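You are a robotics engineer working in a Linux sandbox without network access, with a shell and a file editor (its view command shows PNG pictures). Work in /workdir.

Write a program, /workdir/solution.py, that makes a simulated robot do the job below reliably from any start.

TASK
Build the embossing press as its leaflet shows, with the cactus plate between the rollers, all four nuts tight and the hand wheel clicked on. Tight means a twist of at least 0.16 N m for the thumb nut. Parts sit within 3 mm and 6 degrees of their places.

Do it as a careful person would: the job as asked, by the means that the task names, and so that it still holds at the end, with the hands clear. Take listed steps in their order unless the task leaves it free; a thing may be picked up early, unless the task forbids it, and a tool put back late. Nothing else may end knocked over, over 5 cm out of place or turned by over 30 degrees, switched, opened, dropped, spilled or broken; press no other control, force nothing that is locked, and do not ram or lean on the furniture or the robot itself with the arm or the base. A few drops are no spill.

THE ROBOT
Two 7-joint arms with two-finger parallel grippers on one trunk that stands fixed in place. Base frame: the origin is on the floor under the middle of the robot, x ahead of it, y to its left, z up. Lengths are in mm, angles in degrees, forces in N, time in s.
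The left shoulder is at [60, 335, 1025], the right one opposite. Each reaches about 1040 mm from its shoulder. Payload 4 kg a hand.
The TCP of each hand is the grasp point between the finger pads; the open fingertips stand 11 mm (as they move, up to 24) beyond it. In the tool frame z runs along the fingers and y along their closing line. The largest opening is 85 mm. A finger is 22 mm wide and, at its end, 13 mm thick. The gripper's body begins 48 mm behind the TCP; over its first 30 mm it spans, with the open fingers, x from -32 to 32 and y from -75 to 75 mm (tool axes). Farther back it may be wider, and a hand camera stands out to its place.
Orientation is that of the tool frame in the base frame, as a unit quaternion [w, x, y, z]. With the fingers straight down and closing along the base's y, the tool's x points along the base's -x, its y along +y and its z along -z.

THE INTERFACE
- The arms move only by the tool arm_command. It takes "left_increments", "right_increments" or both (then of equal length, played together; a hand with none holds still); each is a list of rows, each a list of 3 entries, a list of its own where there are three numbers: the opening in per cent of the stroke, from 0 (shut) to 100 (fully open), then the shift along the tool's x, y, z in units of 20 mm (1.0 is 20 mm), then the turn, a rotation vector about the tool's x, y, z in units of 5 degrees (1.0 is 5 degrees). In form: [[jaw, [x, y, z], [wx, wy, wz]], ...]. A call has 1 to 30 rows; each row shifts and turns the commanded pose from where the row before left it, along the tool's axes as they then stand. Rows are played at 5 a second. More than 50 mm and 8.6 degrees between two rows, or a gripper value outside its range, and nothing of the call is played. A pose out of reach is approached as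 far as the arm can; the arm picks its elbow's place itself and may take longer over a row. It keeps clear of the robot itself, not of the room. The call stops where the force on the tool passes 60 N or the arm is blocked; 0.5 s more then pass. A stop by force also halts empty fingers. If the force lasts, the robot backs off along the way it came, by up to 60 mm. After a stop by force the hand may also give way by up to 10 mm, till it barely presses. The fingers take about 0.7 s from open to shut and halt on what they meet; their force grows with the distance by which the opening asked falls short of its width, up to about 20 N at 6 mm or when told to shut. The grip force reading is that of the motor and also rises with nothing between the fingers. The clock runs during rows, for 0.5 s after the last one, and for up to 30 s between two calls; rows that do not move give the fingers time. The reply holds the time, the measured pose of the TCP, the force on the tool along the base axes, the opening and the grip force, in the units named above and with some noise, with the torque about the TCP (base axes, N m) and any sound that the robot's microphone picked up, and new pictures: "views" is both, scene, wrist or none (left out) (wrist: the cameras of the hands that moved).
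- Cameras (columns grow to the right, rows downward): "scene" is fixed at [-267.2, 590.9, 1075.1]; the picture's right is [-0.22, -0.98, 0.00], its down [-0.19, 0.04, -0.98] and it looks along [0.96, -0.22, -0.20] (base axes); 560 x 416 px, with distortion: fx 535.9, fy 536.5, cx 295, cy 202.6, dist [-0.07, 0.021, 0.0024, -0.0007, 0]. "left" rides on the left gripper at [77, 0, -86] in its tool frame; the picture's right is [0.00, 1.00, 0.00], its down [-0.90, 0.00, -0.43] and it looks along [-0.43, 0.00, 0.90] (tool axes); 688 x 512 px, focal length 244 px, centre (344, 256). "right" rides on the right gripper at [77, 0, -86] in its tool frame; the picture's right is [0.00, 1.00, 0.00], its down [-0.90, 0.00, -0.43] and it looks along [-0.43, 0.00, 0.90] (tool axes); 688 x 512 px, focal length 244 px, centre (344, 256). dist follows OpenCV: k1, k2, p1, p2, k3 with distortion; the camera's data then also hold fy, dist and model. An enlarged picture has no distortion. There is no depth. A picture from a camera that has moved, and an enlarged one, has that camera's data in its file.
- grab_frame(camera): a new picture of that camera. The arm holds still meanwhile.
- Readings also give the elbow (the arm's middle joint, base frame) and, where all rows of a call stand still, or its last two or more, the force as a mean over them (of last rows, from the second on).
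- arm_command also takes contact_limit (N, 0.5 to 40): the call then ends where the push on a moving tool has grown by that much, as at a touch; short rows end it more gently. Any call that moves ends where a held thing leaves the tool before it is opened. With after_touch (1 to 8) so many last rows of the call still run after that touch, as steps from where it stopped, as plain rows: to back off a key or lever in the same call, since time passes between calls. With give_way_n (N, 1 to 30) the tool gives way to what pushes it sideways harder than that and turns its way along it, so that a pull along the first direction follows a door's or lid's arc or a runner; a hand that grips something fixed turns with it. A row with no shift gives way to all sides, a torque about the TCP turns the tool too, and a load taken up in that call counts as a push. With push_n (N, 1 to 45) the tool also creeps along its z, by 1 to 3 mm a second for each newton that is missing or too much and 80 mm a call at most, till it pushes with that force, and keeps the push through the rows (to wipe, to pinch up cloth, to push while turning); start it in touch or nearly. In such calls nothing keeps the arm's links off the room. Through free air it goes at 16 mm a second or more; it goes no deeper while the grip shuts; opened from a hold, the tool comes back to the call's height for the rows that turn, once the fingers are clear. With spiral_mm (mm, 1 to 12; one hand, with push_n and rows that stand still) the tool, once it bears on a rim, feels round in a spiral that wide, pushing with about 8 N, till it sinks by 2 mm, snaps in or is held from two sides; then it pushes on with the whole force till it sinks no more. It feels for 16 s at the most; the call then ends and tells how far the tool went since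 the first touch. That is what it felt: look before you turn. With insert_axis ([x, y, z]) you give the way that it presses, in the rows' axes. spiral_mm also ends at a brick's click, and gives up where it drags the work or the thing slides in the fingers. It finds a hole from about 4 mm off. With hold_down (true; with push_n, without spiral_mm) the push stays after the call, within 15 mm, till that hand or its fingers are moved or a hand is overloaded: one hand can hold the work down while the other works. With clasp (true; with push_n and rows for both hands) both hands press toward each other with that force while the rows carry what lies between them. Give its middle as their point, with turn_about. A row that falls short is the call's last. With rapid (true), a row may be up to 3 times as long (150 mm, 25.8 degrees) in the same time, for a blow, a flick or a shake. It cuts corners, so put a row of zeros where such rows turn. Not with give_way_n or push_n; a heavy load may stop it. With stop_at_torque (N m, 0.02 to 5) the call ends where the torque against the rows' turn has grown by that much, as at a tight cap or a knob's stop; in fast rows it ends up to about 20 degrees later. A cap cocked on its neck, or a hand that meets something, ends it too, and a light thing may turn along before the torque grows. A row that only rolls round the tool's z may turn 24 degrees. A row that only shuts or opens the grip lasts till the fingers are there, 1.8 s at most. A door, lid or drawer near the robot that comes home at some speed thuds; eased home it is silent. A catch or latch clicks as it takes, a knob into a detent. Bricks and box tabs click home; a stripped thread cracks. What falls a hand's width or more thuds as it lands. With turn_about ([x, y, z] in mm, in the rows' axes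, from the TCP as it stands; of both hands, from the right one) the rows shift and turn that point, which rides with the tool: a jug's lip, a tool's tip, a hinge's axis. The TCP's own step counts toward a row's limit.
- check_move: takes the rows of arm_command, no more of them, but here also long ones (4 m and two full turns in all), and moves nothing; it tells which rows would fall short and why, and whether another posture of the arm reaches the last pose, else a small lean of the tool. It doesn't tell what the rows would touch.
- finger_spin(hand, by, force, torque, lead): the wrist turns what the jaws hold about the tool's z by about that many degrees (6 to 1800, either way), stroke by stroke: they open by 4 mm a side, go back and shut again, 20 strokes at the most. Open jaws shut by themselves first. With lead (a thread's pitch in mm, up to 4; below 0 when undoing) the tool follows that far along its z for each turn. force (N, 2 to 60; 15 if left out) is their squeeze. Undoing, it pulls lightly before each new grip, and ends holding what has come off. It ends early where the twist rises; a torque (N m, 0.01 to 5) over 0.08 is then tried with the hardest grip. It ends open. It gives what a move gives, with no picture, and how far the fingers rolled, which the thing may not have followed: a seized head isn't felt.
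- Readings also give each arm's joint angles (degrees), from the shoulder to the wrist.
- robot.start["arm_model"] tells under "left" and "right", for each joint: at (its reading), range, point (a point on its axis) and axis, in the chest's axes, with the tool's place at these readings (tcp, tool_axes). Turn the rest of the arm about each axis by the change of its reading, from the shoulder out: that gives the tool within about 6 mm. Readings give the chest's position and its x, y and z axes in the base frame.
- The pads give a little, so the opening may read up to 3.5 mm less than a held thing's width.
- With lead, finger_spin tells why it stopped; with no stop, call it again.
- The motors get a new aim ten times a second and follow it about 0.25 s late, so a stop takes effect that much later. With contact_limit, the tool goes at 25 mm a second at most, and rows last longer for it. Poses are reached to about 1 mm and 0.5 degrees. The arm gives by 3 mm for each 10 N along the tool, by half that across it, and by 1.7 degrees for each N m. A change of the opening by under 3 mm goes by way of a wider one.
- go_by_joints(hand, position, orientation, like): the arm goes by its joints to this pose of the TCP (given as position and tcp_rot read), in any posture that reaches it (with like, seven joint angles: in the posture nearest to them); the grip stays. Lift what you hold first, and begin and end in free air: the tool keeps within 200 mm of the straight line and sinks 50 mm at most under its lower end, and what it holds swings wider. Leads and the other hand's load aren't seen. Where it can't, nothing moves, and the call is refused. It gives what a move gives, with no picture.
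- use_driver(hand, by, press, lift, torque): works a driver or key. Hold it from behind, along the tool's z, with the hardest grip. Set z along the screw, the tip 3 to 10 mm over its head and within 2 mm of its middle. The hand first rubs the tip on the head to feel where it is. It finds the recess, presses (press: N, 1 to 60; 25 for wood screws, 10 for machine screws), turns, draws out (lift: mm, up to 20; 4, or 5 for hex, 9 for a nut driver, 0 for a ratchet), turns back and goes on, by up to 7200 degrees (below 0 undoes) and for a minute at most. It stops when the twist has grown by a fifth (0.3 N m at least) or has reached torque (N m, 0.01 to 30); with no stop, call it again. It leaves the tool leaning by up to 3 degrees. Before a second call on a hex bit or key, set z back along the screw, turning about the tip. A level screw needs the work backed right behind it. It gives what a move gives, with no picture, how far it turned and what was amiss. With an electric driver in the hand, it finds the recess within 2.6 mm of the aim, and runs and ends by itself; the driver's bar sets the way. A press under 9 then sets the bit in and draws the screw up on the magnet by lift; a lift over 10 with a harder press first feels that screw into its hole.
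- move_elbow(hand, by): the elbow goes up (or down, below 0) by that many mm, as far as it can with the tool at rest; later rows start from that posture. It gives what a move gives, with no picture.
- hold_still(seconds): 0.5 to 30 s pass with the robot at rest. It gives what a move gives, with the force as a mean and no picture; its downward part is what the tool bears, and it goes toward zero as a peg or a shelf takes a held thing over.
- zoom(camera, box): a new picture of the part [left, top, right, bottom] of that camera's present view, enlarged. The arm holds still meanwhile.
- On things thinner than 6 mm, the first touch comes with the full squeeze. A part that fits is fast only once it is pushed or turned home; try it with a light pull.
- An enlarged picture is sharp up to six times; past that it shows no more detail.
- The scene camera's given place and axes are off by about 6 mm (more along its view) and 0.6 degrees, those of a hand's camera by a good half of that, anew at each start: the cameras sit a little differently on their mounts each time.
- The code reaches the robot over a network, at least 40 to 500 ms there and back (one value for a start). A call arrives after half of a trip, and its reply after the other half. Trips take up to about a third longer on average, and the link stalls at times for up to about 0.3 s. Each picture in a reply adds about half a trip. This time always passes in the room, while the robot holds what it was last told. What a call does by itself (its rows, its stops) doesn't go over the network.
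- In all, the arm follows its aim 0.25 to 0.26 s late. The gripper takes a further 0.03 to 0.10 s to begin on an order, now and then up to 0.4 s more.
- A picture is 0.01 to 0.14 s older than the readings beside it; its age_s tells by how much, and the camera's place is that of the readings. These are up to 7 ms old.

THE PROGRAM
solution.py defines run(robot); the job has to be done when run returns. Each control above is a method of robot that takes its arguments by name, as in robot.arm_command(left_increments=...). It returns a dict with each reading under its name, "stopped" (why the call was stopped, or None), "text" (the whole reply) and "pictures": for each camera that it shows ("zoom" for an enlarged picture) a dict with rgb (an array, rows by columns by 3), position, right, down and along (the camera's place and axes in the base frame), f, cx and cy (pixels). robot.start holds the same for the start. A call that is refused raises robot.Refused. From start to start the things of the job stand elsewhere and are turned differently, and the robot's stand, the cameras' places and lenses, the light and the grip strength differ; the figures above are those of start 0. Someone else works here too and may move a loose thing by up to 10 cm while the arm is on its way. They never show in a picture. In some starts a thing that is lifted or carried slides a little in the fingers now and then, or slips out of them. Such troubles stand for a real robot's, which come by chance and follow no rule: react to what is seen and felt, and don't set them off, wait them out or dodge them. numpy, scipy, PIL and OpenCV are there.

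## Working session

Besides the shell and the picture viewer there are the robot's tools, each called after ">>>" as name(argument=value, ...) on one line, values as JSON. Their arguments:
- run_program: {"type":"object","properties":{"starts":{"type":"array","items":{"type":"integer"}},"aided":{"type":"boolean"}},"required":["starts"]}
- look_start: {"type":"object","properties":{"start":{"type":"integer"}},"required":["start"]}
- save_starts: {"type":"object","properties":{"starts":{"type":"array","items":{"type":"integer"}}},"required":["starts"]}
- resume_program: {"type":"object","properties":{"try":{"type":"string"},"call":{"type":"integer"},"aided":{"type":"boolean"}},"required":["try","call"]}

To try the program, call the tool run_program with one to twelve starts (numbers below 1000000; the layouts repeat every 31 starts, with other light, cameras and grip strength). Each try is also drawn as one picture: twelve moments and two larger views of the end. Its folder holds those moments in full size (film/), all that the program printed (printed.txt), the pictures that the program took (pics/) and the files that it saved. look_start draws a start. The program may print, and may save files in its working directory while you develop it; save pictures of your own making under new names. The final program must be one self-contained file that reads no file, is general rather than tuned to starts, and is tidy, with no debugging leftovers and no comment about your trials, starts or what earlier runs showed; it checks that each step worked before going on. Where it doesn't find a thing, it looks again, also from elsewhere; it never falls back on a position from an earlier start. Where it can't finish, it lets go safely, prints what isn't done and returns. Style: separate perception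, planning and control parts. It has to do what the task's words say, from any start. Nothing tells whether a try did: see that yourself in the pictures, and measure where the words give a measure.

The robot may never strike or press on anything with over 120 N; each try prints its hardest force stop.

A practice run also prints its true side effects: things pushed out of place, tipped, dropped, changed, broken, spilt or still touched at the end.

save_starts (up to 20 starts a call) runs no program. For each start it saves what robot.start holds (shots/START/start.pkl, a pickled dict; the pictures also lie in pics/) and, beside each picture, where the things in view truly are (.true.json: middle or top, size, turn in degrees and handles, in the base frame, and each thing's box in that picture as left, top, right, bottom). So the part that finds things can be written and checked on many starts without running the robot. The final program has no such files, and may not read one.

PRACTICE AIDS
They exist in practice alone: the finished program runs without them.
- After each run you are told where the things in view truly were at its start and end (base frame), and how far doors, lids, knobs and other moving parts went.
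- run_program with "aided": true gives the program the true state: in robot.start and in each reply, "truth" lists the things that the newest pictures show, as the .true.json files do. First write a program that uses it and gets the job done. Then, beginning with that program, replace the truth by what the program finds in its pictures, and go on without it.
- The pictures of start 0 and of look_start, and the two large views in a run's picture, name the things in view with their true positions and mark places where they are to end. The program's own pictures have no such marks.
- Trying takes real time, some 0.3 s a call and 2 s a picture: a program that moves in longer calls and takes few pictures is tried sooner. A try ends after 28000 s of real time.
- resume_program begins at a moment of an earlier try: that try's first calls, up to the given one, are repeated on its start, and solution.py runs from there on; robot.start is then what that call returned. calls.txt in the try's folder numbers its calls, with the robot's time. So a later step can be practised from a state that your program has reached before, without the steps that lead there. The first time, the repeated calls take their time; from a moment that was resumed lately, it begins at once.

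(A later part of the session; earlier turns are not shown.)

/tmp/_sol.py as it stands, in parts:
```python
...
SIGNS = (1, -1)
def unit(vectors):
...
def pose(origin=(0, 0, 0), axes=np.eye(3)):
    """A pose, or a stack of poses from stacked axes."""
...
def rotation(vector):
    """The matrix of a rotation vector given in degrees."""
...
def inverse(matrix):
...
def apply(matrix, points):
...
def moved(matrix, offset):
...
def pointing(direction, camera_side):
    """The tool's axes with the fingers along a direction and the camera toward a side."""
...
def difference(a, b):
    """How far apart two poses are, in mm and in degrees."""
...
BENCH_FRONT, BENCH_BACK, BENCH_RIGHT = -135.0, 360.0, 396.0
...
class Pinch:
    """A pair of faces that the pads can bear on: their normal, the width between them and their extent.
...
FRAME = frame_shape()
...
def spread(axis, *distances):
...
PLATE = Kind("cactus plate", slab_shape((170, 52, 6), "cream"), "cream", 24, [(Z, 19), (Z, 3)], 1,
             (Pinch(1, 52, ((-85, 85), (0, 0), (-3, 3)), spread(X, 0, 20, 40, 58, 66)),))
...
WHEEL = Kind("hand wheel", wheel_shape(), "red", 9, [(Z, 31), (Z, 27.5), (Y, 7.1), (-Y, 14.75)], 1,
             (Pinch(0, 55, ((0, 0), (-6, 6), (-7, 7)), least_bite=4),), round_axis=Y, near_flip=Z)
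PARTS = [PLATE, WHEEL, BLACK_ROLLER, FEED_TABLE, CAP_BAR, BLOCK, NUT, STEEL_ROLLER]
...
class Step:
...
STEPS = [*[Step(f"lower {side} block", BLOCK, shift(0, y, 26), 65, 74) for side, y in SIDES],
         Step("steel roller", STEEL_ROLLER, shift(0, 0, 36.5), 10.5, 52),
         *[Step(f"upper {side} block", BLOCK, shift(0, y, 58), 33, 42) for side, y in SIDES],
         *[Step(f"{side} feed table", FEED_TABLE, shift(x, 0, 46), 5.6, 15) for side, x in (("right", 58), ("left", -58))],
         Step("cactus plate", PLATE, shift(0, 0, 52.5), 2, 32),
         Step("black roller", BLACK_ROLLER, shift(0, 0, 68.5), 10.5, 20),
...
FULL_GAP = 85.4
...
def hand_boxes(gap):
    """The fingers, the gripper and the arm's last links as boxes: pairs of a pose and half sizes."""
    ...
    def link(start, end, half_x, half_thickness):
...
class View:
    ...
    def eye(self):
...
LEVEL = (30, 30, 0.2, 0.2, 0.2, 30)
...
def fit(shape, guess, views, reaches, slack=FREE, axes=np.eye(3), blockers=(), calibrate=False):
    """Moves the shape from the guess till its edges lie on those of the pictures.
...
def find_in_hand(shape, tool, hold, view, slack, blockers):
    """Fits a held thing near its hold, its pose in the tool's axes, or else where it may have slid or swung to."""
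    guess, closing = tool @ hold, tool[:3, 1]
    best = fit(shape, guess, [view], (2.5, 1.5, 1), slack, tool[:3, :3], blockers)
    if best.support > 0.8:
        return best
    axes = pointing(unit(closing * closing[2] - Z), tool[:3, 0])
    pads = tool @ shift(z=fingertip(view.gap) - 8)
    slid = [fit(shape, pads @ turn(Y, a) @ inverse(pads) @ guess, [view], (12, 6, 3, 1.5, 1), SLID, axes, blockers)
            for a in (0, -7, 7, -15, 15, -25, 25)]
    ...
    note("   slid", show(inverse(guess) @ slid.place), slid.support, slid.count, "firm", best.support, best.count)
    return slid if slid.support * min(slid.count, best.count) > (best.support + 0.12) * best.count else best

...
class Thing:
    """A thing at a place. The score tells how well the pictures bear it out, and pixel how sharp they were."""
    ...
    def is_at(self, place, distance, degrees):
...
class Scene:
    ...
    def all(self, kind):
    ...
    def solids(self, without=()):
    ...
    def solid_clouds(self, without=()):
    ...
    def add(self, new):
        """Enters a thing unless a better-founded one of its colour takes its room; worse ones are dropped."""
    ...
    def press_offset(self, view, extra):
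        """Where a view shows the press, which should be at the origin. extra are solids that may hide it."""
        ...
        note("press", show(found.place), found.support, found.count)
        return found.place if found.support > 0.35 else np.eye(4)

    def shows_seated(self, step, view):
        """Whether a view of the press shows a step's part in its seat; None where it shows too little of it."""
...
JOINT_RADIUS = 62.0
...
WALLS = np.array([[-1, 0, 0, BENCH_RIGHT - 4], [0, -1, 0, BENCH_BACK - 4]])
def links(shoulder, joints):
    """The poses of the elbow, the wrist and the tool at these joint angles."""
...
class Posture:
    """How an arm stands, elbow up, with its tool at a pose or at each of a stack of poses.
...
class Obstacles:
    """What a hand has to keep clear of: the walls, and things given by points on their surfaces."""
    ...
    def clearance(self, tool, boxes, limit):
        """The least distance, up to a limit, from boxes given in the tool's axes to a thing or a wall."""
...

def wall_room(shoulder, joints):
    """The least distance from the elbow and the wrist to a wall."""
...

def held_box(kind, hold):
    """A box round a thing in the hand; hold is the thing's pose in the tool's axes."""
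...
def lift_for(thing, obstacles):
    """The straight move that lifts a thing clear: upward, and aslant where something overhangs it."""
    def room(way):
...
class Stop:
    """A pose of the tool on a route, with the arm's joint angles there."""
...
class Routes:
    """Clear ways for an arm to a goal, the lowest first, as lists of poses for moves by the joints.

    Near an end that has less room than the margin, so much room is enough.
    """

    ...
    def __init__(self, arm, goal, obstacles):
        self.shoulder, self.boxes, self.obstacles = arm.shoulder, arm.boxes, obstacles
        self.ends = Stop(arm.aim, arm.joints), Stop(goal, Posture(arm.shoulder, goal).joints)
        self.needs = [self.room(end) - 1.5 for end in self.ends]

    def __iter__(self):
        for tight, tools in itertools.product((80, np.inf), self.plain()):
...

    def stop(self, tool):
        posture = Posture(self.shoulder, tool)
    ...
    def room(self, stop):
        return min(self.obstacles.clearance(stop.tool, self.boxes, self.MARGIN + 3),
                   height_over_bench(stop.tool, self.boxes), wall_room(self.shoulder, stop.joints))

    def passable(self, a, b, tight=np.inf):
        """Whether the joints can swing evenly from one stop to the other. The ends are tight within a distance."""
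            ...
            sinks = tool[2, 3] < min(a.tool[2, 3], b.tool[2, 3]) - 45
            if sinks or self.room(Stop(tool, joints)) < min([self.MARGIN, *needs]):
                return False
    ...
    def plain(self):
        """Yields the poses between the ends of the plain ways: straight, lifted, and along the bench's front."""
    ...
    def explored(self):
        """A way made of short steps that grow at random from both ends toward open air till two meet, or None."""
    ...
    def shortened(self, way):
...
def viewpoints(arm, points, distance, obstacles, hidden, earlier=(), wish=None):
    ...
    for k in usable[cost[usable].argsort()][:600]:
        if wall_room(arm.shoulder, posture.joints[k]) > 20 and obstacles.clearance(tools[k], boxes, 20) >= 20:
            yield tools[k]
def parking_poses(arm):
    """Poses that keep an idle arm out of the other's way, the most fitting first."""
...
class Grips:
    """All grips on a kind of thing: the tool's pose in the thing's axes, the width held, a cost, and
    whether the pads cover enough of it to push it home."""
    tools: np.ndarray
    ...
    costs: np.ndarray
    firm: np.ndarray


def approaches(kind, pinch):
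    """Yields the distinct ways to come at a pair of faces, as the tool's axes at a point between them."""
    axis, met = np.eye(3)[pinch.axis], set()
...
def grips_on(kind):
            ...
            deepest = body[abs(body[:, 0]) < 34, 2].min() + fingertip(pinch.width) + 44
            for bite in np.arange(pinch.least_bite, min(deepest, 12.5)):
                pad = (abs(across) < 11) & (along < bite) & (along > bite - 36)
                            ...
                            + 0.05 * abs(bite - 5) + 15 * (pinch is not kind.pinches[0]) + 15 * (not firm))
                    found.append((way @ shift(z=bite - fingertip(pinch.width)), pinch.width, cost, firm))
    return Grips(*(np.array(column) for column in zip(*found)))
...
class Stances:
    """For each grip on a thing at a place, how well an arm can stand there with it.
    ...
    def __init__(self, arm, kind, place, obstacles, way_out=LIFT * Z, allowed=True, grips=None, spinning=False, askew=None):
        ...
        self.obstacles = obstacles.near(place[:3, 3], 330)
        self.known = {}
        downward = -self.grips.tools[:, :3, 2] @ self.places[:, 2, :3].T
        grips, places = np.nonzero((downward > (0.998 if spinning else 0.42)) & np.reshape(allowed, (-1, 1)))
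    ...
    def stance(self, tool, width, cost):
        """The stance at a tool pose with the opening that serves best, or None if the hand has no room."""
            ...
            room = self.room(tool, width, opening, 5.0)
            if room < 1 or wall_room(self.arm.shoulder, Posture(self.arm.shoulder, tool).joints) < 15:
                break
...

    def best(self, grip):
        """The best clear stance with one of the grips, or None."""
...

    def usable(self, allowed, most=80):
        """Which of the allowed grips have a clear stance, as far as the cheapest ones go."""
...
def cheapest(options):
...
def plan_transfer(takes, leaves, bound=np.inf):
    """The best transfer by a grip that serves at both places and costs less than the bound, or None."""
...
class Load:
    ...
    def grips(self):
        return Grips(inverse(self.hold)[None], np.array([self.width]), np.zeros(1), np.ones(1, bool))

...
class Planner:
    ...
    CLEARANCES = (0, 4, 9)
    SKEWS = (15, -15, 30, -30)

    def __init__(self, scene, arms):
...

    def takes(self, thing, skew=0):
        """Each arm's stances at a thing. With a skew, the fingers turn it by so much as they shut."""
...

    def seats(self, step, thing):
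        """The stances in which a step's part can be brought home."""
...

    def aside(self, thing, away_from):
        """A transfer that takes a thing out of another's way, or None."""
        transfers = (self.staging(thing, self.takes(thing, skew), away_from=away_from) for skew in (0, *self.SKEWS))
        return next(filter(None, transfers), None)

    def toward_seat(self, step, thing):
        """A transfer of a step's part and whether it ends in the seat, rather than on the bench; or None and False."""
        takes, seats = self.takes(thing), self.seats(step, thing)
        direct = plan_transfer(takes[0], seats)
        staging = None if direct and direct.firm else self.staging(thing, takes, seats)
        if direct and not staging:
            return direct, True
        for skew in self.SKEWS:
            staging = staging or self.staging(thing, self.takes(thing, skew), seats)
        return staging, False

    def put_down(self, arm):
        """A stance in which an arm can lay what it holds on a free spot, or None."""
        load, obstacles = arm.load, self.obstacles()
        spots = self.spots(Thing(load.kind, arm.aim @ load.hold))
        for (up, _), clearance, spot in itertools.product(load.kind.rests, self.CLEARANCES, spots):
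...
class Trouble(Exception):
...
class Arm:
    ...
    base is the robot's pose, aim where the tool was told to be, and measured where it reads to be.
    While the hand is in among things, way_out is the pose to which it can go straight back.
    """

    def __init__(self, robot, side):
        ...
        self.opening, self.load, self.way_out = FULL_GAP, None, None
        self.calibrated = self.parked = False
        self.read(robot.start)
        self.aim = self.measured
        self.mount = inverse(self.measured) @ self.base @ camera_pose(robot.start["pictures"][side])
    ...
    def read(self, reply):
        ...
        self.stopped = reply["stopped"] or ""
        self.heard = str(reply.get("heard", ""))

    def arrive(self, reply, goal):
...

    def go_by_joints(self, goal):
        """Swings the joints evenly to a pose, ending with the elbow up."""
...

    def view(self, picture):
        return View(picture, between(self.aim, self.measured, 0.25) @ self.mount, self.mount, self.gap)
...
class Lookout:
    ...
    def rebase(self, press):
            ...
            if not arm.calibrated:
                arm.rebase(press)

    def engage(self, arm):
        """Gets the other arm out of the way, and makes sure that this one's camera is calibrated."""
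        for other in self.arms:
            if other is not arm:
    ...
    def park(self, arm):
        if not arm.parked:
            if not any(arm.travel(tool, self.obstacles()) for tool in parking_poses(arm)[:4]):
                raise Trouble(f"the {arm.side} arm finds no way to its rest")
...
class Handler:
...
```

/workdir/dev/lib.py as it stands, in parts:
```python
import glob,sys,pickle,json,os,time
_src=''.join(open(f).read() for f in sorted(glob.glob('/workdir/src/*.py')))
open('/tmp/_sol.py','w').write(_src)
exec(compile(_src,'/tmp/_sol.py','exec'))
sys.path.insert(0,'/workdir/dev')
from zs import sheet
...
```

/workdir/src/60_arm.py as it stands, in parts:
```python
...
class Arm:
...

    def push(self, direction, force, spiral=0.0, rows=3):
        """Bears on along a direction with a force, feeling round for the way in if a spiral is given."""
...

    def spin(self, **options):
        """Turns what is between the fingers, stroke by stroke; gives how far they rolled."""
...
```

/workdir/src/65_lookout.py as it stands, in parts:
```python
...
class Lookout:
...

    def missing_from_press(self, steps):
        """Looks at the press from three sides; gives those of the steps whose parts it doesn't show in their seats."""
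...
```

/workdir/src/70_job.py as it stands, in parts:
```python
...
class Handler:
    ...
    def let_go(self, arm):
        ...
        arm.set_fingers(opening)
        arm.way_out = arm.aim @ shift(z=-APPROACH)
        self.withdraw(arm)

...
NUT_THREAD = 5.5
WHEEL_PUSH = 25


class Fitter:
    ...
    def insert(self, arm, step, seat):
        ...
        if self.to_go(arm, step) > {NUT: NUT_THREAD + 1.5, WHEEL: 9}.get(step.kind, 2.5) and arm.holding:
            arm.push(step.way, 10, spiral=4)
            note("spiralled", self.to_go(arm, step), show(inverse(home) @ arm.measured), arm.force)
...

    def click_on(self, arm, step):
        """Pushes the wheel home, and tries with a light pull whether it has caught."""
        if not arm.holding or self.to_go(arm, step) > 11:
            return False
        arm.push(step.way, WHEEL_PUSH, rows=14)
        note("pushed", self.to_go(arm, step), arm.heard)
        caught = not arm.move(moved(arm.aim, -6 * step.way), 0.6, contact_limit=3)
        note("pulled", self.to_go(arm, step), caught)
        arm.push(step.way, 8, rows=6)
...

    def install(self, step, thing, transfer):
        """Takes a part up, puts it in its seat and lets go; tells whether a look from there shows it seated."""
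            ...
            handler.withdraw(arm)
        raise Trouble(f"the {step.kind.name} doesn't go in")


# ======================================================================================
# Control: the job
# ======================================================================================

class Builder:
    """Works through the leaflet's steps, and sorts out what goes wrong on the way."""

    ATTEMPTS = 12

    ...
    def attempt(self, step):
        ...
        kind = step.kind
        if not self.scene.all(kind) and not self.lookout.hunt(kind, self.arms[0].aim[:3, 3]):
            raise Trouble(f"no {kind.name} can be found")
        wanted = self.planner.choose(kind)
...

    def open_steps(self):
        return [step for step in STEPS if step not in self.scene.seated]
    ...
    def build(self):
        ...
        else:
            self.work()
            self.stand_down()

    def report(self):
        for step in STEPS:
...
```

```bash
cd /workdir; cat > /tmp/e1.py <<'E'
import sys; sys.path.insert(0,'/workdir/dev')
from ed import *
# --- room for the arm
span(P,'def wall_room(','def held_box(','''def bones(shoulder, joints):
    """Points along an arm, from its shoulder to its tool."""
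    points = [link[:3, 3] for link in (shoulder, *links(shoulder, joints))]
    return np.vstack([np.linspace(a, b, 6) for a, b in itertools.pairwise(points)])


def arm_room(arm, joints):
    """How clear an arm's elbow and wrist are of the walls, and its links of the trunk and the resting arm."""
    points = bones(arm.shoulder, joints)
    walls = (points[[5, 11]] @ WALLS[:, :3].T + WALLS[:, 3]).min() - JOINT_RADIUS
    return min(walls, np.linalg.norm(points[:, None] - arm.beside, axis=2).min() - 2 * JOINT_RADIUS)


''')
sub(P,'self.shoulder, self.boxes, self.obstacles = arm.shoulder, arm.boxes, obstacles\n        self.ends = Stop(arm.aim, arm.joints), Stop(goal, Posture(arm.shoulder, goal).joints)\n',
 'self.arm, self.shoulder, self.boxes, self.obstacles = arm, arm.shoulder, arm.boxes, obstacles\n        self.ends = Stop(arm.aim, arm.joints), Stop(goal, Posture(arm.shoulder, goal).joints)\n        self.brink = min(BENCH_FRONT + 40, arm.aim[1, 3] - 20, goal[1, 3] - 20) if arm.load else -np.inf\n')
sub(P,'    Near an end that has less room than the margin, so much room is enough.\n','    Near an end that has less room than the margin, so much room is enough. A load is kept over the bench.\n')
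sub(P,'wall_room(self.shoulder, stop.joints))','arm_room(self.arm, stop.joints))')
sub(P,'if sinks or self.room(','if sinks or tool[1, 3] < self.brink or self.room(')
sub(P,'wall_room(arm.shoulder, posture.joints[k])','arm_room(arm, posture.joints[k])')
sub(R,'wall_room(self.arm.shoulder, Posture','arm_room(self.arm, Posture')
span(P,'    def __iter__(self):','    def stop(self, tool)','''    def first(self):
        """The first clear way, or None."""
        for tight, tools in itertools.product((80, np.inf), self.plain()):
            stops = [self.stop(tool) for tool in tools if min(difference(tool, end.tool)[0] for end in self.ends) > 5]
            way = [self.ends[0], *stops, self.ends[1]]
            if all(stops) and all(self.passable(*leg, tight) for leg in itertools.pairwise(way)):
                return [stop.tool for stop in way[1:]]
        way = self.explored()
        return way and [stop.tool for stop in self.shortened(way)[1:]]

''')
sub(P,'"""Clear ways for an arm to a goal, the lowest first, as lists of poses for moves by the joints.','"""Finds a clear way for an arm to a goal, as low as may be, as a list of poses for moves by the joints.')
s=open('/workdir/src/'+P).read()
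s+='''

def rest_of_robot(other):
    """Points on the trunk and on the other arm at its rest."""
    trunk = apply(other.base, np.linspace((0, 0, 900), (0, 0, 1400), 8))
    return np.vstack([trunk, bones(other.shoulder, Posture(other.shoulder, parking_poses(other)[0]).joints)])
'''
open('/workdir/src/'+P,'w').write(s)
span(A,'    def go_by_joints(','    def view(self','''    def go_by_joints(self, goal, halvings=3):
        """Swings the joints evenly to a pose, ending with the elbow up; tells whether the robot would.

        A swing that it refuses as a whole is tried in two halves.
        """
        target, joints = inverse(self.base) @ goal, Posture(self.shoulder, goal).joints
        x, y, z, w = Rotation.from_matrix(target[:3, :3]).as_quat().tolist()
        try:
            reply = self.robot.go_by_joints(hand=self.side, position=target[:3, 3].tolist(), orientation=[w, x, y, z],
                                            like=(JOINT_SIGNS[self.side] * joints).tolist())
        except self.robot.Refused:
            note("refused", halvings, show(goal))
            halfway = links(self.shoulder, (self.joints + joints) / 2)[2]
            return halvings > 0 and all(self.go_by_joints(stop, halvings - 1) for stop in (halfway, goal))
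        if not self.arrive(reply, goal):
            raise Trouble(f"the {self.side} arm was stopped on its way")
        return True

    def travel(self, goal, obstacles):
        """Goes to a pose by a clear way; tells whether there was one."""
        stops = Routes(self, goal, obstacles).first()
        note("route", *[show(stop) for stop in stops or ()])
        return bool(stops) and all(self.go_by_joints(stop) for stop in stops)

''')
sub(A,'''    While the hand is in among things, way_out is the pose to which it can go straight back.
''','''    While the hand is in among things, way_out is the pose to which it can go straight back. beside
    holds points on the rest of the robot, and sounds what has been heard.
''')
sub(A,'''        self.calibrated = self.parked = False
''','''        self.calibrated = self.parked = False
        self.beside, self.sounds = None, ""
''')
sub(A,'''        self.heard = str(reply.get("heard", ""))
''','''        self.sounds += str(reply.get("heard", ""))
''')
sub(L,'''                arm.rebase(press)

''','''                arm.rebase(press)
        for arm, other in itertools.permutations(self.arms):
            arm.beside = rest_of_robot(other)

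''')
sub(L,'''        if not arm.parked:
            if not any(''','''        if not arm.parked:
            if arm.load or not any(''')
# --- quicker planning
sub(R,'''    """All grips on a kind of thing: the tool's pose in the thing's axes, the width held, a cost, and
    whether the pads cover enough of it to push it home."""''','''    """All grips on a kind of thing: the tool's pose in the thing's axes, the width held, a cost, whether
    the pads cover enough of it to push it home, and which grip is the shallowest from the same way."""''')
sub(R,'    firm: np.ndarray\n\n\ndef approaches','    firm: np.ndarray\n    shallowest: np.ndarray\n\n\ndef approaches')
sub(R,'''            for bite in np.arange(pinch.least_bite''','''            first = len(found)
            for bite in np.arange(pinch.least_bite''')
sub(R,'pinch.width, cost, firm))','pinch.width, cost, firm, first))')
sub(R,'np.zeros(1), np.ones(1, bool))','np.zeros(1), np.ones(1, bool), np.zeros(1, int))')
sub(R,'        self.known = {}\n','        self.known, self.open_ways = {}, {}\n')
span(R,'    def best(self, grip):','    def usable(self','''    def is_open(self, grip, k):
        """Whether the hand has room for the shallowest grip that comes the same way as this one."""
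        grip = self.grips.shallowest[grip]
        if (grip, k) not in self.open_ways:
            boxes = hand_boxes(min(self.grips.widths[grip] + 9, FULL_GAP))
            self.open_ways[grip, k] = self.obstacles.clearance(self.places[k] @ self.grips.tools[grip], boxes, 1) > 0
        return self.open_ways[grip, k]

    def best(self, grip):
        """The best clear stance with one of the grips, or None."""
        if grip not in self.known:
            found = None
            for k in self.costs[grip].argsort()[:14]:
                if self.costs[grip, k] < (found.cost if found else np.inf) and self.is_open(grip, k):
                    tool = self.places[k] @ self.grips.tools[grip]
                    found = cheapest([found, self.stance(tool, self.grips.widths[grip], self.costs[grip, k])])
            self.known[grip] = found
        return self.known[grip]

''')
sub(R,'    SKEWS = (15, -15, 30, -30)\n','    # Where a thing has no room for a square grip, the shutting fingers turn it by one of these.\n    SKEWS = [sign * skew for skew in (15 * Z, 15 * Y, 15 * X, 30 * Z) for sign in SIGNS]\n')
span(R,'    def takes(self, thing','    def seats(self','''    def takes(self, thing, skews=()):
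        """Yields the arms' stances at a thing: the square ones, then those for each of the skews that changes it."""
        obstacles, lift = self.obstacles([thing]), lift_for(thing, Obstacles(self.scene.solid_clouds([thing])))
        yield [Stances(arm, thing.kind, thing.place, obstacles, lift) for arm in self.arms]
        for skew in self.SKEWS:
            place = pose(thing.position, rotation(skew) @ thing.place[:3, :3])
            if not thing.is_at(place, 1, 5):
                yield [Stances(arm, thing.kind, place, obstacles, lift, askew=thing.cloud) for arm in self.arms]

''')
sub(R,'def takes(self, thing, skews=()):','def takes(self, thing):')
span(R,'    def aside(self','    def put_down','''    def aside(self, thing, away_from):
        """A transfer that takes a thing out of another's way, or None."""
        return next(filter(None, (self.staging(thing, takes, away_from=away_from) for takes in self.takes(thing))), None)

    def toward_seat(self, step, thing):
        """A transfer of a step's part and whether it ends in the seat, rather than on the bench; or None and False."""
        seats, direct = self.seats(step, thing), None
        for k, takes in enumerate(self.takes(thing)):
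            direct = plan_transfer(takes[0], seats) if k == 0 else None
            staging = None if direct and direct.firm else self.staging(thing, takes, seats)
            if staging or direct:
                return staging or direct, not staging
        return None, False

    def slide(self, step, thing):
        """A transfer that slides a part, which is in the press but has shifted, back to its seat; or None."""
        obstacles = self.obstacles([thing])
        return plan_transfer(*(Stances(self.arms[0], step.kind, place, obstacles, 0 * Z) for place in (thing.place, step.seat)))

''')
sub(R,'        seats, direct = self.seats(step, thing), None\n','        seats = self.seats(step, thing)\n')
sub(M,'(Pinch(0, 55, ((0, 0), (-6, 6), (-7, 7)), least_bite=4),)','(Pinch(0, 55, ((0, 0), (-6, 6), (-7, 7)), spread(Y, 0, 5, 9), 4),)')
# --- slide in the hand
span(V,'    guess, closing = tool @ hold','    pads = tool @','''    guess, closing = tool @ hold, tool[:3, 1]
    axes = pointing(unit(closing * closing[2] - Z), tool[:3, 0])
    best = fit(shape, guess, [view], (2.5, 1.5, 1), slack, tool[:3, :3], blockers)
    sunk = np.clip((best.place - guess)[:3, 3] @ axes[:, 2], 0, 2.4)
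    if best.support > 0.8 and sunk < 1.2:
        return best
''')
sub(V,'(best.support + 0.12) * best.count','(best.support + 0.12 - 0.05 * sunk) * best.count')
sub(S,'return found.place if found.support > 0.35 else np.eye(4)','return found.place if found.support > 0.35 and found.count >= 25 else np.eye(4)')
E
python3 /tmp/e1.py; cat >> dev/log.py <<'E'
_restore=restore
def restore(robot,st):
    b=_restore(robot,st)
    for arm,other in itertools.permutations(b.arms): arm.beside=rest_of_robot(other); arm.sounds=''
    return b
E
python3 dev/build.py; cat > /tmp/room.py <<'E'
import sys,glob; sys.path.insert(0,'/workdir/dev')
from lib import *
for r in sorted(glob.glob('/workdir/runs/021_start*')):
    r=r.split('/')[-1]; b=state(r); A={a.side:a for a in b.arms}; out=[]
    for f in sorted(glob.glob(rdir(r)+'/call*.pkl')):
        name,kw,d=pickle.load(open(f,'rb'))
        if name=='go_by_joints':
            s=kw['hand']; a=A[s]; j=JOINT_SIGNS[s]*np.array(d[s+'_joint angles']); p=bones(a.shoulder,j)
            D=np.linalg.norm(p[:,None]-a.beside,axis=2); out.append((D[:,:8].min()-124,D[:,8:].min()-124))
    print(r,np.min(out,0).round())
for r,j in (('021_start94',[-57,69,0,24,10,66,-28]),('021_start98',[-87,75,0,44,51,14,-59])):
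    a=[a for a in state(r).arms if a.side=='left'][0]; D=np.linalg.norm(bones(a.shoulder,np.array(j,float))[:,None]-a.beside,axis=2); print(r,D[:,:8].min()-124,D[:,8:].min()-124)
E
export OMP_NUM_THREADS=1 OPENBLAS_NUM_THREADS=1; python3 /tmp/room.py
```

```text
2545 lines
021_start100 [148. 318.]
021_start101 [205. 524.]
021_start102 [ 99. 223.]
021_start103 [175. 188.]
021_start104 [175. 221.]
021_start93 [200. 213.]
021_start94 [163. 120.]
021_start95 [121.  47.]
021_start96 [174. 129.]
021_start97 [99. 71.]
021_start98 [23. 20.]
021_start99 [143.  78.]
021_start94 105.50284207191544 -39.65404083883462
021_start98 -44.08674770477158 -66.8597846136956
```

```bash
cd /workdir; cat > /tmp/e2.py <<'E'
import sys; sys.path.insert(0,'/workdir/dev')
from ed import *
sub(J,'WHEEL_PUSH = 25\n','WHEEL_PUSH = 14\n')
span(J,'    def click_on(','    def install(','''    def click_on(self, arm, step):
        """Pushes the wheel on till its catch is heard to snap."""
        if "snap" not in arm.sounds and arm.holding and self.to_go(arm, step) < 11:
            arm.move(moved(arm.aim, (self.to_go(arm, step) + 4) * step.way), 0.8, contact_limit=WHEEL_PUSH)
        note("pushed", self.to_go(arm, step), arm.sounds)
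        return "snap" in arm.sounds and self.is_home(arm, step)

''')
sub(J,'''            arm.way_out = arm.aim
            self.insert(''','''            arm.way_out, arm.sounds = arm.aim, ""
            self.insert(''')
sub(J,'arm.push(step.way, 10, spiral=4)','arm.feel_in(step.way, 2.5 if step.kind is WHEEL else 4)')
span(A,'    def push(self','    def spin(','''    def feel_in(self, direction, spiral):
        """Bears on along a direction, feeling round for the way in."""
        self.play([self.aim] * 3, push_n=10, insert_axis=(direction @ self.aim[:3, :3]).tolist(), spiral_mm=spiral)
        self.aim = self.measured

''')
sub(J,'''        raise Trouble(f"the {step.kind.name} doesn't go in")
''','''        raise Trouble(f"the {step.kind.name} doesn't go in")

    def slide_home(self, thing, transfer):
        """Slides a part that has shifted in the press back to its seat."""
        arm = transfer.arm
        hold = self.handler.reach(thing, transfer)
        arm.set_fingers(0)
        arm.move(moved(transfer.place @ inverse(hold), arm.aim[2, 3] * Z - (transfer.place @ inverse(hold))[2, 3] * Z), 1.0, contact_limit=12)
        arm.set_fingers(transfer.leave.opening)
        self.handler.withdraw(arm)
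''')
sub(J,'''        arm = transfer.arm
        hold = self.handler.reach(thing, transfer)
        arm.set_fingers(0)
        arm.move(moved(transfer.place @ inverse(hold), arm.aim[2, 3] * Z - (transfer.place @ inverse(hold))[2, 3] * Z), 1.0, contact_limit=12)
''','''        arm = transfer.arm
        home = transfer.place @ inverse(self.handler.reach(thing, transfer))
        arm.set_fingers(0)
        arm.move(moved(home, (arm.aim - home)[2, 3] * Z), 1.0, contact_limit=12)
''')
span(L,'    def missing_from_press(',None,'''    def press_views(self):
        """Views of the press from three sides."""
        self.engage(self.arms[0])
        return list(filter(None, (self.glance(self.arms[0], PRESS_TOP, 220, FRAME.corners) for _ in range(3))))

    def missing_from_press(self, steps):
        """Those of the steps whose parts new views don't show in their seats."""
        views = self.press_views()
        verdicts = {step: {self.scene.shows_seated(step, view) for view in views} for step in steps}
        return [step for step in steps if False in verdicts[step] and True not in verdicts[step]]
''')
s=open('/workdir/src/'+S).read()
s+='''
    def measure_seated(self, step, views):
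        """Corrects the place of a seated part that is free to slide, by views of the press. Gives the part."""
        part = self.seated[step]
        for view in views:
            view.pose = inverse(self.press_offset(view, [])) @ view.pose
        seen = fit(step.kind.shape, step.seat, views, (9, 5, 2.5, 1.5, 1), LEVEL, blockers=self.solids([part]))
        note("MEASURED", step.name, show(seen.place), seen.support, seen.count)
        if seen.support > 0.5:
            part.place, part.score = seen.place, seen.support
        return part
'''
open('/workdir/src/'+S,'w').write(s)
sub(J,'''        if not self.scene.all(kind) and not self.lookout.hunt(kind, self.arms[0].aim[:3, 3]):
            raise''','''        if min((thing.failures for thing in self.scene.all(kind)), default=3) in (3, 7):
            self.lookout.hunt(kind, self.arms[0].aim[:3, 3])
        if not self.scene.all(kind):
            raise''')
sub(J,'''    def open_steps(self):''','''    def centre_plate(self):
        """The plate lies loose between the rollers. It is slid back if the later steps have shifted it."""
        step = next(step for step in STEPS if step.kind is PLATE)
        for _ in range(4):
            try:
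                self.handler.withdraw(self.arms[0])
                plate = self.scene.measure_seated(step, self.lookout.press_views())
                if plate.is_at(step.seat, 1.8, 2):
                    return
                transfer = self.planner.slide(step, plate)
                if transfer:
                    self.fitter.slide_home(plate, transfer)
            except Trouble as trouble:
                print(f"{step.name}: {trouble}")
        self.unconfirmed.add(step)

    def open_steps(self):''')
sub(J,'''            self.work()
''','''            self.work()
            if not self.open_steps():
                self.centre_plate()
''')
E
python3 /tmp/e2.py; python3 dev/build.py; export OMP_NUM_THREADS=1 OPENBLAS_NUM_THREADS=1; cat > /tmp/t.py <<'E'
import sys; sys.path.insert(0,'/workdir/dev')
from plan import *
for r in ('021_start93','021_start96','021_start99'):
    b=state(r); V=views(r); ids=sorted(V)[-3:]; st=STEPS[7]; b.scene.seated[STEPS[-1]]=Thing(WHEEL,STEPS[-1].seat); b.scene.things=[t for t in b.scene.things if t.kind is not WHEEL]
    p=b.scene.measure_seated(st,[V[i] for i in ids]); print(r,show(p.place),p.score)
    t=time.time(); print(desc(b.planner.slide(st,p)),time.time()-t)
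E
python3 /tmp/t.py; grep -h -i "cactus plate\|press " runs/021_start9[369]/*.txt | grep -v "^press\|SEAT\|STEP" | head
```

```text
2584 lines
021_start93 [-0.86 -0.99 52.6   0.31 -0.02  0.64] 0.9595531750450264
left w52 grip [66.   0.  19.1] tilt 1 0 open 16 16 cost 57 firm True to [ 0.  0. 52.  0.  0.  0.] 2.3261914253234863
021_start96 [-1.6   0.21 52.67 -0.49 -0.16  0.48] 0.9582526501784712
left w52 grip [66.   0.  19.1] tilt 1 0 open 16 16 cost 57 firm True to [ 0.  0. 52.  0.  0.  0.] 0.5638973712921143
021_start99 [-1.05 -2.77 52.71  1.37 -0.03  0.28] 0.9520410837496779
left w52 grip [66.   0.  19.1] tilt 0 0 open 16 16 cost 58 firm True to [ 0.  0. 52.  0.  0.  0.] 0.5542583465576172
   seed cactus plate [313. 485.] 0 1.16 0.8
   new cactus plate [2.4 108.8 18.7 179.6 -0.0 -0.1] 0.8
  cactus plate [2.4 108.8 18.7 179.6 -0.0 -0.1] 0.80 
   review cactus plate [3.8 109.9 19.0 179.8 -0.2 0.3] 0.8 0.86 [0.84 0.51]
PRINT The press is built.
The press is built.
   seed cactus plate [320. 496.] 0 1.18 0.8
   new cactus plate [-0.8 117.1 19.0 179.9 -0.0 -0.3] 0.8
  cactus plate [-0.8 117.1 19.0 179.9 -0.0 -0.3] 0.80 
   review cactus plate [0.4 115.3 18.9 -179.8 -0.3 0.4] 0.8 0.84 [0.83 0.5 ]
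```

```bash
cd /workdir; export OMP_NUM_THREADS=1 OPENBLAS_NUM_THREADS=1; (timeout 560 python3 dev/plan.py 022_start105 022_start106 022_start107 022_start108 022_start109 > /tmp/p1.txt 2>&1 &  timeout 560 python3 dev/plan.py 022_start110 022_start111 022_start112 022_start113 022_start114 > /tmp/p2.txt 2>&1; wait); cat /tmp/p1.txt /tmp/p2.txt | cut -c1-200
```

```text
== 022_start105
lower back block [ 49. -70.] STAGE left w28 grip [ 0.   2.8 21.2] tilt 8 8 open 16 16 cost 31 firm True to [221. -72.  16. -60.   0.   0.] 4.8s
steel roller [-187.    0.] STAGE left w26 grip [  0.   21.3 -19.9] tilt 0 15 open 16 16 cost 35 firm True to [272. -42.  13. 180.   0. 180.] 4.2s
upper back block [343. -88.] STAGE right w19 grip [-7.6  0.  18.4] tilt 23 23 open 16 16 cost 52 firm True to [272. -42.  16.  60.   0.   0.] 2.0s
upper front block [287. 188.] STAGE left w28 grip [ 0.   6.3 15.2] tilt 23 22 open 16 16 cost 44 firm True to [272. -42.  16. 150.   0.   0.] 2.5s
left feed table [335.  42.] STAGE left w80 grip [  0.  -17.7 -13. ] tilt 7 8 open 5 5 cost 58 firm True to [272. -42.   3. -30.   0. 180.] 1.4s
black roller [-253.    7.] STAGE left w26 grip [  0.  -21.3 -19.9] tilt 0 15 open 16 16 cost 34 firm True to [272. -42.  13.  -0.   0. 180.] 3.3s
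thumb nut 3 [-240.  192.] STAGE left w24 grip [ 0.   3.  22.5] tilt 8 8 open 16 16 cost 11 firm True to [221. -72.   7. 120.   0.   0.] 2.6s
== 022_start106
front cap bar [-306.  269.] STAGE right w16 grip [  2.7   0.  -27.1] tilt 16 15 open 16 16 cost 85 firm False to [-142.  -81.    5. -150.    0.  180.] 3.9s
thumb nut 2 [-320.  120.] STAGE right w24 grip [ 0.   8.  19.7] tilt 0 0 open 16 16 cost 5 firm True to [-142.  -81.    7.   45.    0.    0.] 2.6s
thumb nut 3 [-312.  186.] STAGE right w24 grip [ 0.   2.8 21.5] tilt 7 8 open 16 16 cost 11 firm True to [-142.  -81.    7.  -60.    0.    0.] 1.5s
thumb nut 4 none
== 022_start107
upper front block [340.   5.] STAGE left w28 grip [ 0.   5.1 12.4] tilt 22 22 open 16 16 cost 46 firm True to [131. -87.  16. -60.   0.   0.] 2.7s
front cap bar none
thumb nut 4 [-256.  215.] STAGE left w24 grip [ 0.   6.6 19.5] tilt 8 8 open 16 16 cost 10 firm True to [131. -87.   7. -60.   0.   0.] 2.6s
== 022_start108
lower back block [-31.  65.] STAGE left w28 grip [ 0.   5.  18.8] tilt 15 15 open 16 16 cost 37 firm True to [161. -69.  16. -60.   0.   0.] 3.5s
steel roller [-190.  -49.] STAGE left w26 grip [  0.   21.3 -19.9] tilt 0 15 open 16 16 cost 42 firm True to [161. -69.  13. 120.   0. 180.] 3.7s
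right feed table [ 33. -96.] aside thumb nut left w24 grip [ 0.  17.9 17.1] tilt 51 30 open 16 16 cost 57 firm True to [191. -75.  11. 180.   0.   0.] 0.9s
black roller [-258.  -56.] STAGE None 2.4s
front cap bar none
== 022_start109
steel roller [-147.  -33.] STAGE left w26 grip [  0.  -21.3 -19.9] tilt 0 15 open 16 16 cost 42 firm True to [296. -69.  13.  -0.   0. 180.] 3.9s
front cap bar [322. 108.] STAGE left w16 grip [ -2.9   0.  -21.9] tilt 7 7 open 16 16 cost 41 firm True to [ 296.  -69.    5.  -90.    0. -180.] 3.9s
== 022_start110
right feed table [-299.  284.] STAGE left w80 grip [  0.  -24.6 -14.8] tilt 30 30 open 5 5 cost 122 firm False to [209. -69.   3.  90.   0. 180.] 1.6s
left feed table none
cactus plate [  0. 116.] seat right w52 grip [-58.    0.   19.1] tilt 0 0 open 16 16 cost 62 firm True to [ 0.  0. 52.  0.  0.  0.] 2.1s
front cap bar [-383.  123.] STAGE right w16 grip [-53.4   0.  -19.5] tilt 47 53 open 28 16 cost 133 firm False to [209. -69.   5.  30.   0. 180.] 2.6s
thumb nut 1 [-236.  125.] STAGE left w24 grip [ 0.  -1.4 19.5] tilt 8 8 open 16 16 cost 28 firm True to [-130.  -87.    7.  150.    0.    0.] 4.0s
thumb nut 2 [-311.  106.] STAGE left w24 grip [ 0.   4.  19.7] tilt 0 0 open 16 16 cost 22 firm True to [-130.  -87.    7.  -30.    0.    0.] 3.5s
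thumb nut 3 [-249.  196.] STAGE left w24 grip [ 0.   5.1 21.9] tilt 23 22 open 16 16 cost 47 firm True to [-130.  -87.    7. -165.    0.    0.] 3.0s
thumb nut 4 [-303.  157.] STAGE left w24 grip [ 0.   2.6 19.5] tilt 8 8 open 16 16 cost 29 firm True to [-130.  -87.    7.  150.    0.    0.] 2.6s
hand wheel [295. 125.] STAGE right w55 grip [  0.    5.  -13.5] tilt 0 0 open 16 16 cost 9 firm True to [209. -69.  28.  -0.   0. 180.] 10.4s
== 022_start111
right feed table [-74. -89.] STAGE left w54 grip [-29.6   0.  -21. ] tilt 15 15 open 28 16 cost 69 firm False to [-361.  186.    3.  150.    0.  180.] 6.5s
black roller [-258.    4.] STAGE left w26 grip [  0.  -21.3 -19.9] tilt 0 15 open 16 16 cost 32 firm True to [-361.  186.   13.  -60.    0.  180.] 3.5s
thumb nut 4 [-260.  292.] STAGE left w24 grip [ 0.   5.6 21. ] tilt 15 15 open 16 16 cost 19 firm True to [161. -84.   7. -60.   0.   0.] 2.1s
== 022_start112
lower back block [-35. -84.] STAGE left w28 grip [ 0.  13.6 17.8] tilt 38 38 open 16 16 cost 62 firm True to [296. -69.  16.  60.   0.   0.] 3.9s
lower back block [211. -77.] STAGE right w28 grip [  0.  -17.7 -10.2] tilt 60 30 open 16 16 cost 87 firm True to [179.  -3.  10. -30.   0. -90.] 0.8s
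lower back block [179.  -3.] STAGE left w28 grip [  0.  -18.4   0. ] tilt 0 0 open 16 16 cost 17 firm True to [179.  -3.  10. -90.   0. -90.] 1.9s
lower front block [179.  -3.] STAGE left w28 grip [  0.  -18.4   0. ] tilt 0 0 open 16 16 cost 17 firm True to [179.  -3.  10. -90.   0. -90.] 1.1s
lower front block [179.  -3.] STAGE left w28 grip [  0.  -18.4   0. ] tilt 0 0 open 16 16 cost 17 firm True to [179.  -3.  10. -90.   0. -90.] 1.0s
lower front block [179.  -3.] STAGE left w28 grip [  0.  -18.4   0. ] tilt 0 0 open 16 16 cost 17 firm True to [179.  -3.  10. -90.   0. -90.] 1.0s
upper back block [179.  -3.] STAGE left w28 grip [  0.  -18.4   0. ] tilt 0 0 open 16 16 cost 17 firm True to [179.  -3.  10. -90.   0. -90.] 1.1s
upper back block [179.  -3.] STAGE left w28 grip [  0.  -18.4   0. ] tilt 0 0 open 16 16 cost 17 firm True to [179.  -3.  10. -90.   0. -90.] 1.1s
upper back block [179.  -3.] STAGE left w28 grip [  0.  -18.4   0. ] tilt 0 0 open 16 16 cost 17 firm True to [179.  -3.  10. -90.   0. -90.] 1.1s
upper front block [179.  -3.] STAGE left w28 grip [  0.  -18.4   0. ] tilt 0 0 open 16 16 cost 17 firm True to [179.  -3.  10. -90.   0. -90.] 1.2s
upper front block [179.  -3.] STAGE left w28 grip [  0.  -18.4   0. ] tilt 0 0 open 16 16 cost 17 firm True to [179.  -3.  10. -90.   0. -90.] 1.1s
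upper front block [179.  -3.] STAGE left w28 grip [  0.  -18.4   0. ] tilt 0 0 open 16 16 cost 17 firm True to [179.  -3.  10. -90.   0. -90.] 1.2s
left feed table [ 86. -91.] STAGE left w80 grip [  0.   -0.  -11.1] tilt 0 0 open 5 5 cost 31 firm True to [-352.  240.    3. -120.    0. -180.] 3.9s
front cap bar [301. 212.] STAGE None 2.0s
thumb nut 3 [-246.  202.] STAGE left w24 grip [ 0.  10.8 21.5] tilt 8 8 open 16 16 cost 13 firm True to [161. -57.   7. -45.   0.   0.] 3.5s
== 022_start113
upper back block [321.  67.] STAGE right w28 grip [ 0.   2.5 19.3] tilt 7 8 open 16 16 cost 29 firm True to [-151.  -75.   16.   30.    0.    0.] 2.8s
left feed table [-265.  187.] STAGE left w54 grip [-26.6   0.  -19.5] tilt 8 7 open 16 16 cost 56 firm True to [-151.  -75.    3.   60.    0.  180.] 1.3s
cactus plate [ -8. 116.] seat right w52 grip [-66.    0.   19.1] tilt 0 0 open 16 16 cost 65 firm True to [ 0.  0. 52.  0.  0.  0.] 1.7s
front cap bar [-317.  299.] STAGE None 2.1s
thumb nut 2 [-258.  125.] STAGE left w24 grip [ 0.  -1.4 19.5] tilt 8 8 open 16 16 cost 28 firm True to [-205.  -84.    7.  150.    0.    0.] 3.9s
thumb nut 3 [-328.  134.] STAGE left w24 grip [ 0.  -4.  18.7] tilt 0 0 open 16 16 cost 32 firm True to [-205.  -84.    7.  -30.    0.    0.] 2.8s
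thumb nut 4 [-318.  193.] STAGE left w24 grip [ 0.   1.6 21. ] tilt 15 15 open 16 16 cost 38 firm True to [-205.  -84.    7.  105.    0.    0.] 2.2s
== 022_start114
upper back block [281. 240.] STAGE None 3.4s
upper front block [339. 208.] seat left w19 grip [-21.9   0.   21.9] tilt 45 45 open 16 16 cost 80 firm True to [  0. -40.  58. 180.   0.   0.] 0.1s
front cap bar [-270.  274.] STAGE left w16 grip [-39.5   0.  -27.8] tilt 23 22 open 16 16 cost 119 firm False to [-292.  -81.    5. -120.    0. -180.] 2.2s
thumb nut 1 [-341.  121.] STAGE left w24 grip [ 0.  10.6 19.5] tilt 7 8 open 16 16 cost 10 firm True to [203. -84.   7. -60.   0.   0.] 2.1s
thumb nut 4 none
```

```bash
cd /workdir; export OMP_NUM_THREADS=1 OPENBLAS_NUM_THREADS=1; cat dev/map.py dev/why.py; python3 dev/map.py 022_start108 022_start110 022_start112 022_start113 022_start114 022_start111
```

```text
import sys; sys.path.insert(0,'/workdir/dev')
from lib import *
def plan_view(b,S=0.62):
    sc=b.scene; W,H=int(1000*S),int(560*S); im=np.full((H,W,3),255,np.uint8); T=lambda p:np.c_[(p[...,0].ravel()+560)*S,(380-p[...,1].ravel())*S].astype(np.int32)
    for m,c in((sc.bare,(225,225,225)),(sc.wood,(200,160,100))):
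        for u in T(sc.cells[m]): cv2.rectangle(im,tuple(u-1),tuple(u+1),c,-1)
    col=dict(gold=(230,180,0),teal=(0,140,140),black=(0,0,0),steel=(120,120,160),slate=(70,80,110),cream=(150,200,120),red=(220,0,0),wood=(160,110,50),white=(200,200,255))
    for shape,place in sorted(sc.solids(),key=lambda s:s[1][2,3]):
        for c,k in zip(shape.pieces,shape.colours): cv2.polylines(im,[cv2.convexHull(T(apply(place,c)))],True,col.get(k,(0,200,0)),1)
    cv2.polylines(im,[T(np.array([[-600,BENCH_FRONT],[BENCH_RIGHT,BENCH_FRONT],[BENCH_RIGHT,BENCH_BACK],[-600,BENCH_BACK]]))],False,(0,0,255))
    return im
if __name__=='__main__':
    grid([(a,plan_view(state(a.split(',')[0],*map(int,a.split(',')[1:])))) for a in sys.argv[1:]],2)
import sys; sys.path.insert(0,'/workdir/dev')
from lib import *
import collections
def why(b,th,n=3,width=None):
    sc=b.scene; ob=b.planner.obstacles([th]); lift=lift_for(th,Obstacles(sc.solid_clouds([th]))); print(th.kind.name,show(th.place),'lift',lift)
    named=[('frame',FRAME.cloud),('wood',np.vstack([sc.cells[sc.wood]+h*Z for h in (3,11)]))]+[(t.kind.name,t.cloud) for t in sc.everything() if t is not th]
    for a in b.arms:
        t=time.time(); s=Stances(a,th.kind,th.place,ob,lift); u=s.usable(True); ok=np.isfinite(s.least)
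        print(' ',a.side,{float(w):(int((ok&(s.grips.widths==w)).sum()),int((u&(s.grips.widths==w)).sum())) for w in set(s.grips.widths)},round(time.time()-t,1))
        for w in set(s.grips.widths):
            for g in np.argsort(s.least+s.grips.costs+1e9*(s.grips.widths!=w))[:n]:
                if ok[g] and s.grips.widths[g]==w:
                    tool=s.places[s.costs[g].argmin()]@s.grips.tools[g]; o=min(w+9,FULL_GAP)
                    c={k:round(c,1) for k,pts in named+[('wall',np.zeros((0,3)))] if (c:=Obstacles([pts]).clearance(tool,hand_boxes(o),3))<1}
                    print('   ',w,show(tool).round(),round(s.least[g]+s.grips.costs[g]),round(s.room(tool,w,o,5),1),'wall' if 'wall' in c else c)
def pick(b,x,y): return min(b.scene.things,key=lambda t:length(t.position[:2]-(x,y)))
if __name__=='__main__':
    for a in sys.argv[1:]:
        r,x,y=a.split(','); b=state(r); why(b,pick(b,float(x),float(y)),2)
```

View /workdir/view/a.png

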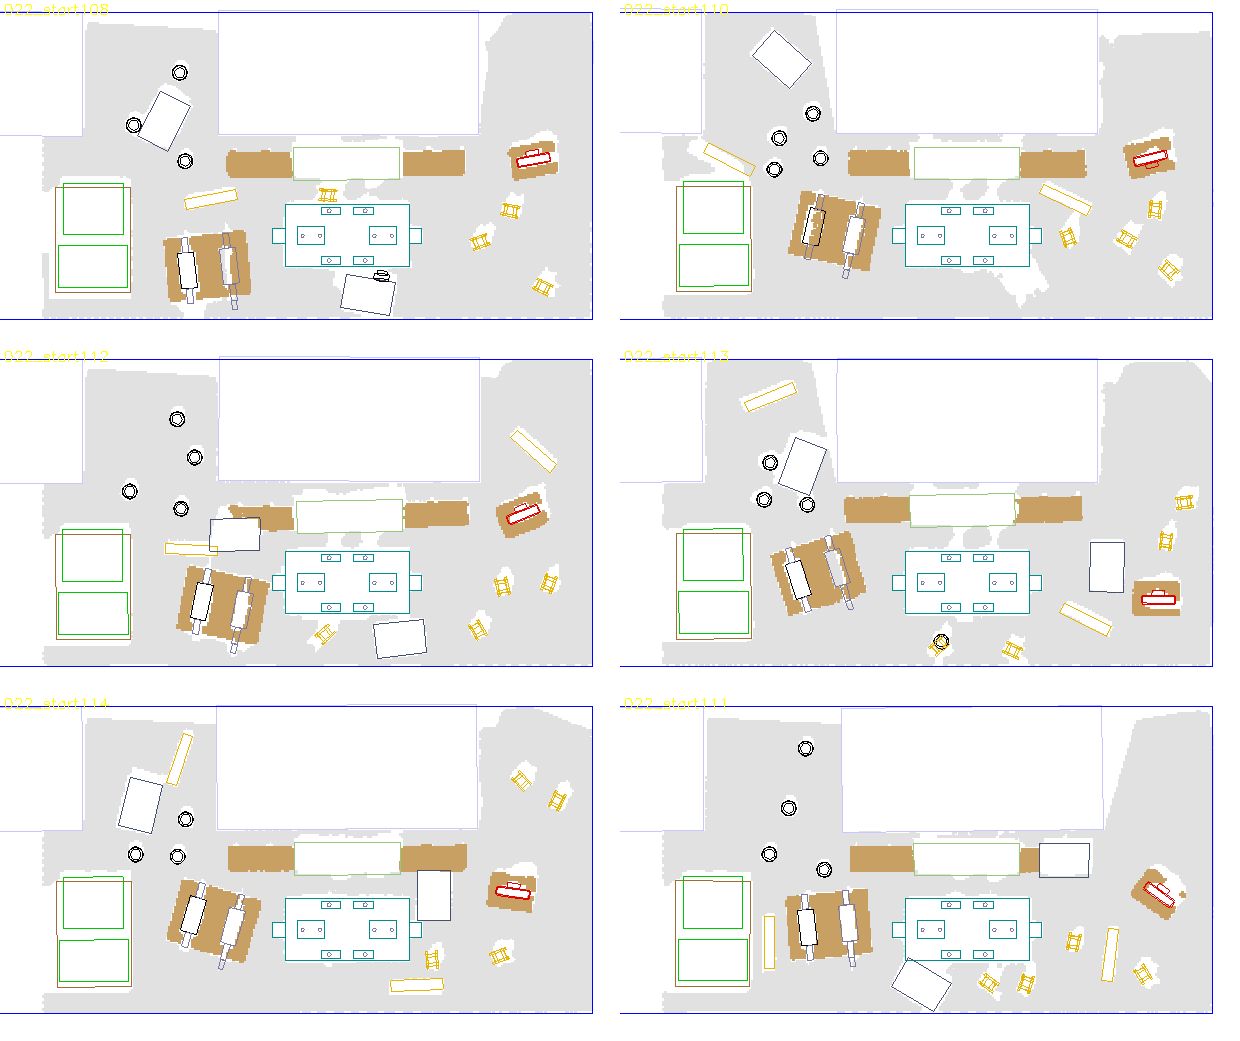

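```bash
cd /workdir; export OMP_NUM_THREADS=1 OPENBLAS_NUM_THREADS=1; python3 dev/why.py 022_start108,-258,-56 022_start112,301,212 022_start113,-317,299 022_start114,281,240 022_start112,211,-77 2>&1 | cut -c1-200; python3 - <<'E'
import sys; sys.path.insert(0,'/workdir/dev')
from lib import *
for s in (108,110,112,113,114):
    b=state(f'022_start{s}'); print(s,[(a.side,a.shoulder[:3,3].round()) for a in b.arms],show(inverse(b.arms[0].base)).round())
E
```

```text
black roller [-257.65  -56.46   13.09 -174.31  -15.      0.2 ] lift [ 0.  0. 30.]
  left {26.0: (198, 0)} 0.3
    26 [-258.  -54.   32.   96.    8.  180.] 4 -3.1 {'wood': -3.1}
    26 [-258.  -54.   32.   96.    8.  180.] 4 -3.5 {'wood': -3.5}
  right {26.0: (92, 0)} 0.0
    26 [-256.  -75.   27.   96.  -37.  180.] 24 -3.9 {'wood': -3.9}
    26 [-256.  -76.   28.   96.  -37.  180.] 24 -3.9 {'wood': -3.9}
cap bar [300.92 212.07   4.96 -41.45   0.01   0.19] lift [ 0.  0. 30.]
  left {16.0: (0, 0), 10.0: (0, 0)} 0.4
  right {16.0: (0, 0), 10.0: (0, 0)} 0.0
cap bar [-317.28  298.64    4.9  -157.59   -0.01   -0.12] lift [ 0.  0. 30.]
  right {16.0: (0, 0), 10.0: (0, 0)} 0.0
  left {16.0: (0, 0), 10.0: (0, 0)} 0.0
bearing block [280.88 239.62  15.97 -46.16   0.08   0.  ] lift [ 0.  0. 30.]
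  left {19.0: (0, 0), 28.0: (40, 0)} 0.2
    28 [ 276.  235.   28.   44.  -30. -180.] 31 -13.0 {'leaflet': -13.0}
    28 [ 276.  235.   28.   44.  -30. -180.] 31 -13.0 {'leaflet': -13.0}
  right {19.0: (0, 0), 28.0: (0, 0)} 0.0
bearing block [210.72 -76.58  16.01 -58.96   0.19 180.  ] lift [ 0.  0. 30.]
  left {19.0: (305, 80), 28.0: (125, 0)} 0.7
    19 [ 211.  -77.   36.  121.   -0. -180.] 2 5.0 {}
    19 [ 211.  -77.   37.  121.   -0. -180.] 2 5.0 {}
    28 [ 211.  -77.   35.   31.    0. -180.] 15 5.0 {}
    28 [ 211.  -77.   34.   31.    0. -180.] 15 5.0 {}
  right {19.0: (284, 80), 28.0: (242, 0)} 0.5
    19 [ 213.  -81.   35.  121.  -15. -180.] 9 5.0 {}
    19 [ 213.  -81.   34.  121.  -15. -180.] 9 5.0 {}
    28 [ 206.  -79.   28.   31.  -22. -180.] 29 5.0 {}
    28 [ 205.  -80.   31.   31.  -22. -180.] 29 5.0 {}
108 [('left', array([-293., -357.,  285.])), ('right', array([ 183., -829.,  285.]))] [520. 378. 740. -45.  -0.   0.]
110 [('right', array([ 233., -575.,  285.])), ('left', array([-437., -573.,  285.]))] [ 635. -100.  740.  -90.   -0.    0.]
112 [('left', array([-243., -357.,  285.])), ('right', array([ 232., -829.,  285.]))] [484. 414. 740. -45.   0.   0.]
113 [('right', array([ 233., -576.,  285.])), ('left', array([-437., -572.,  285.]))] [635. -99. 740. -90.  -0.  -0.]
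114 [('left', array([-294., -406.,  285.])), ('right', array([ 180., -880.,  285.]))] [555. 414. 740. -45.   0.   0.]
```

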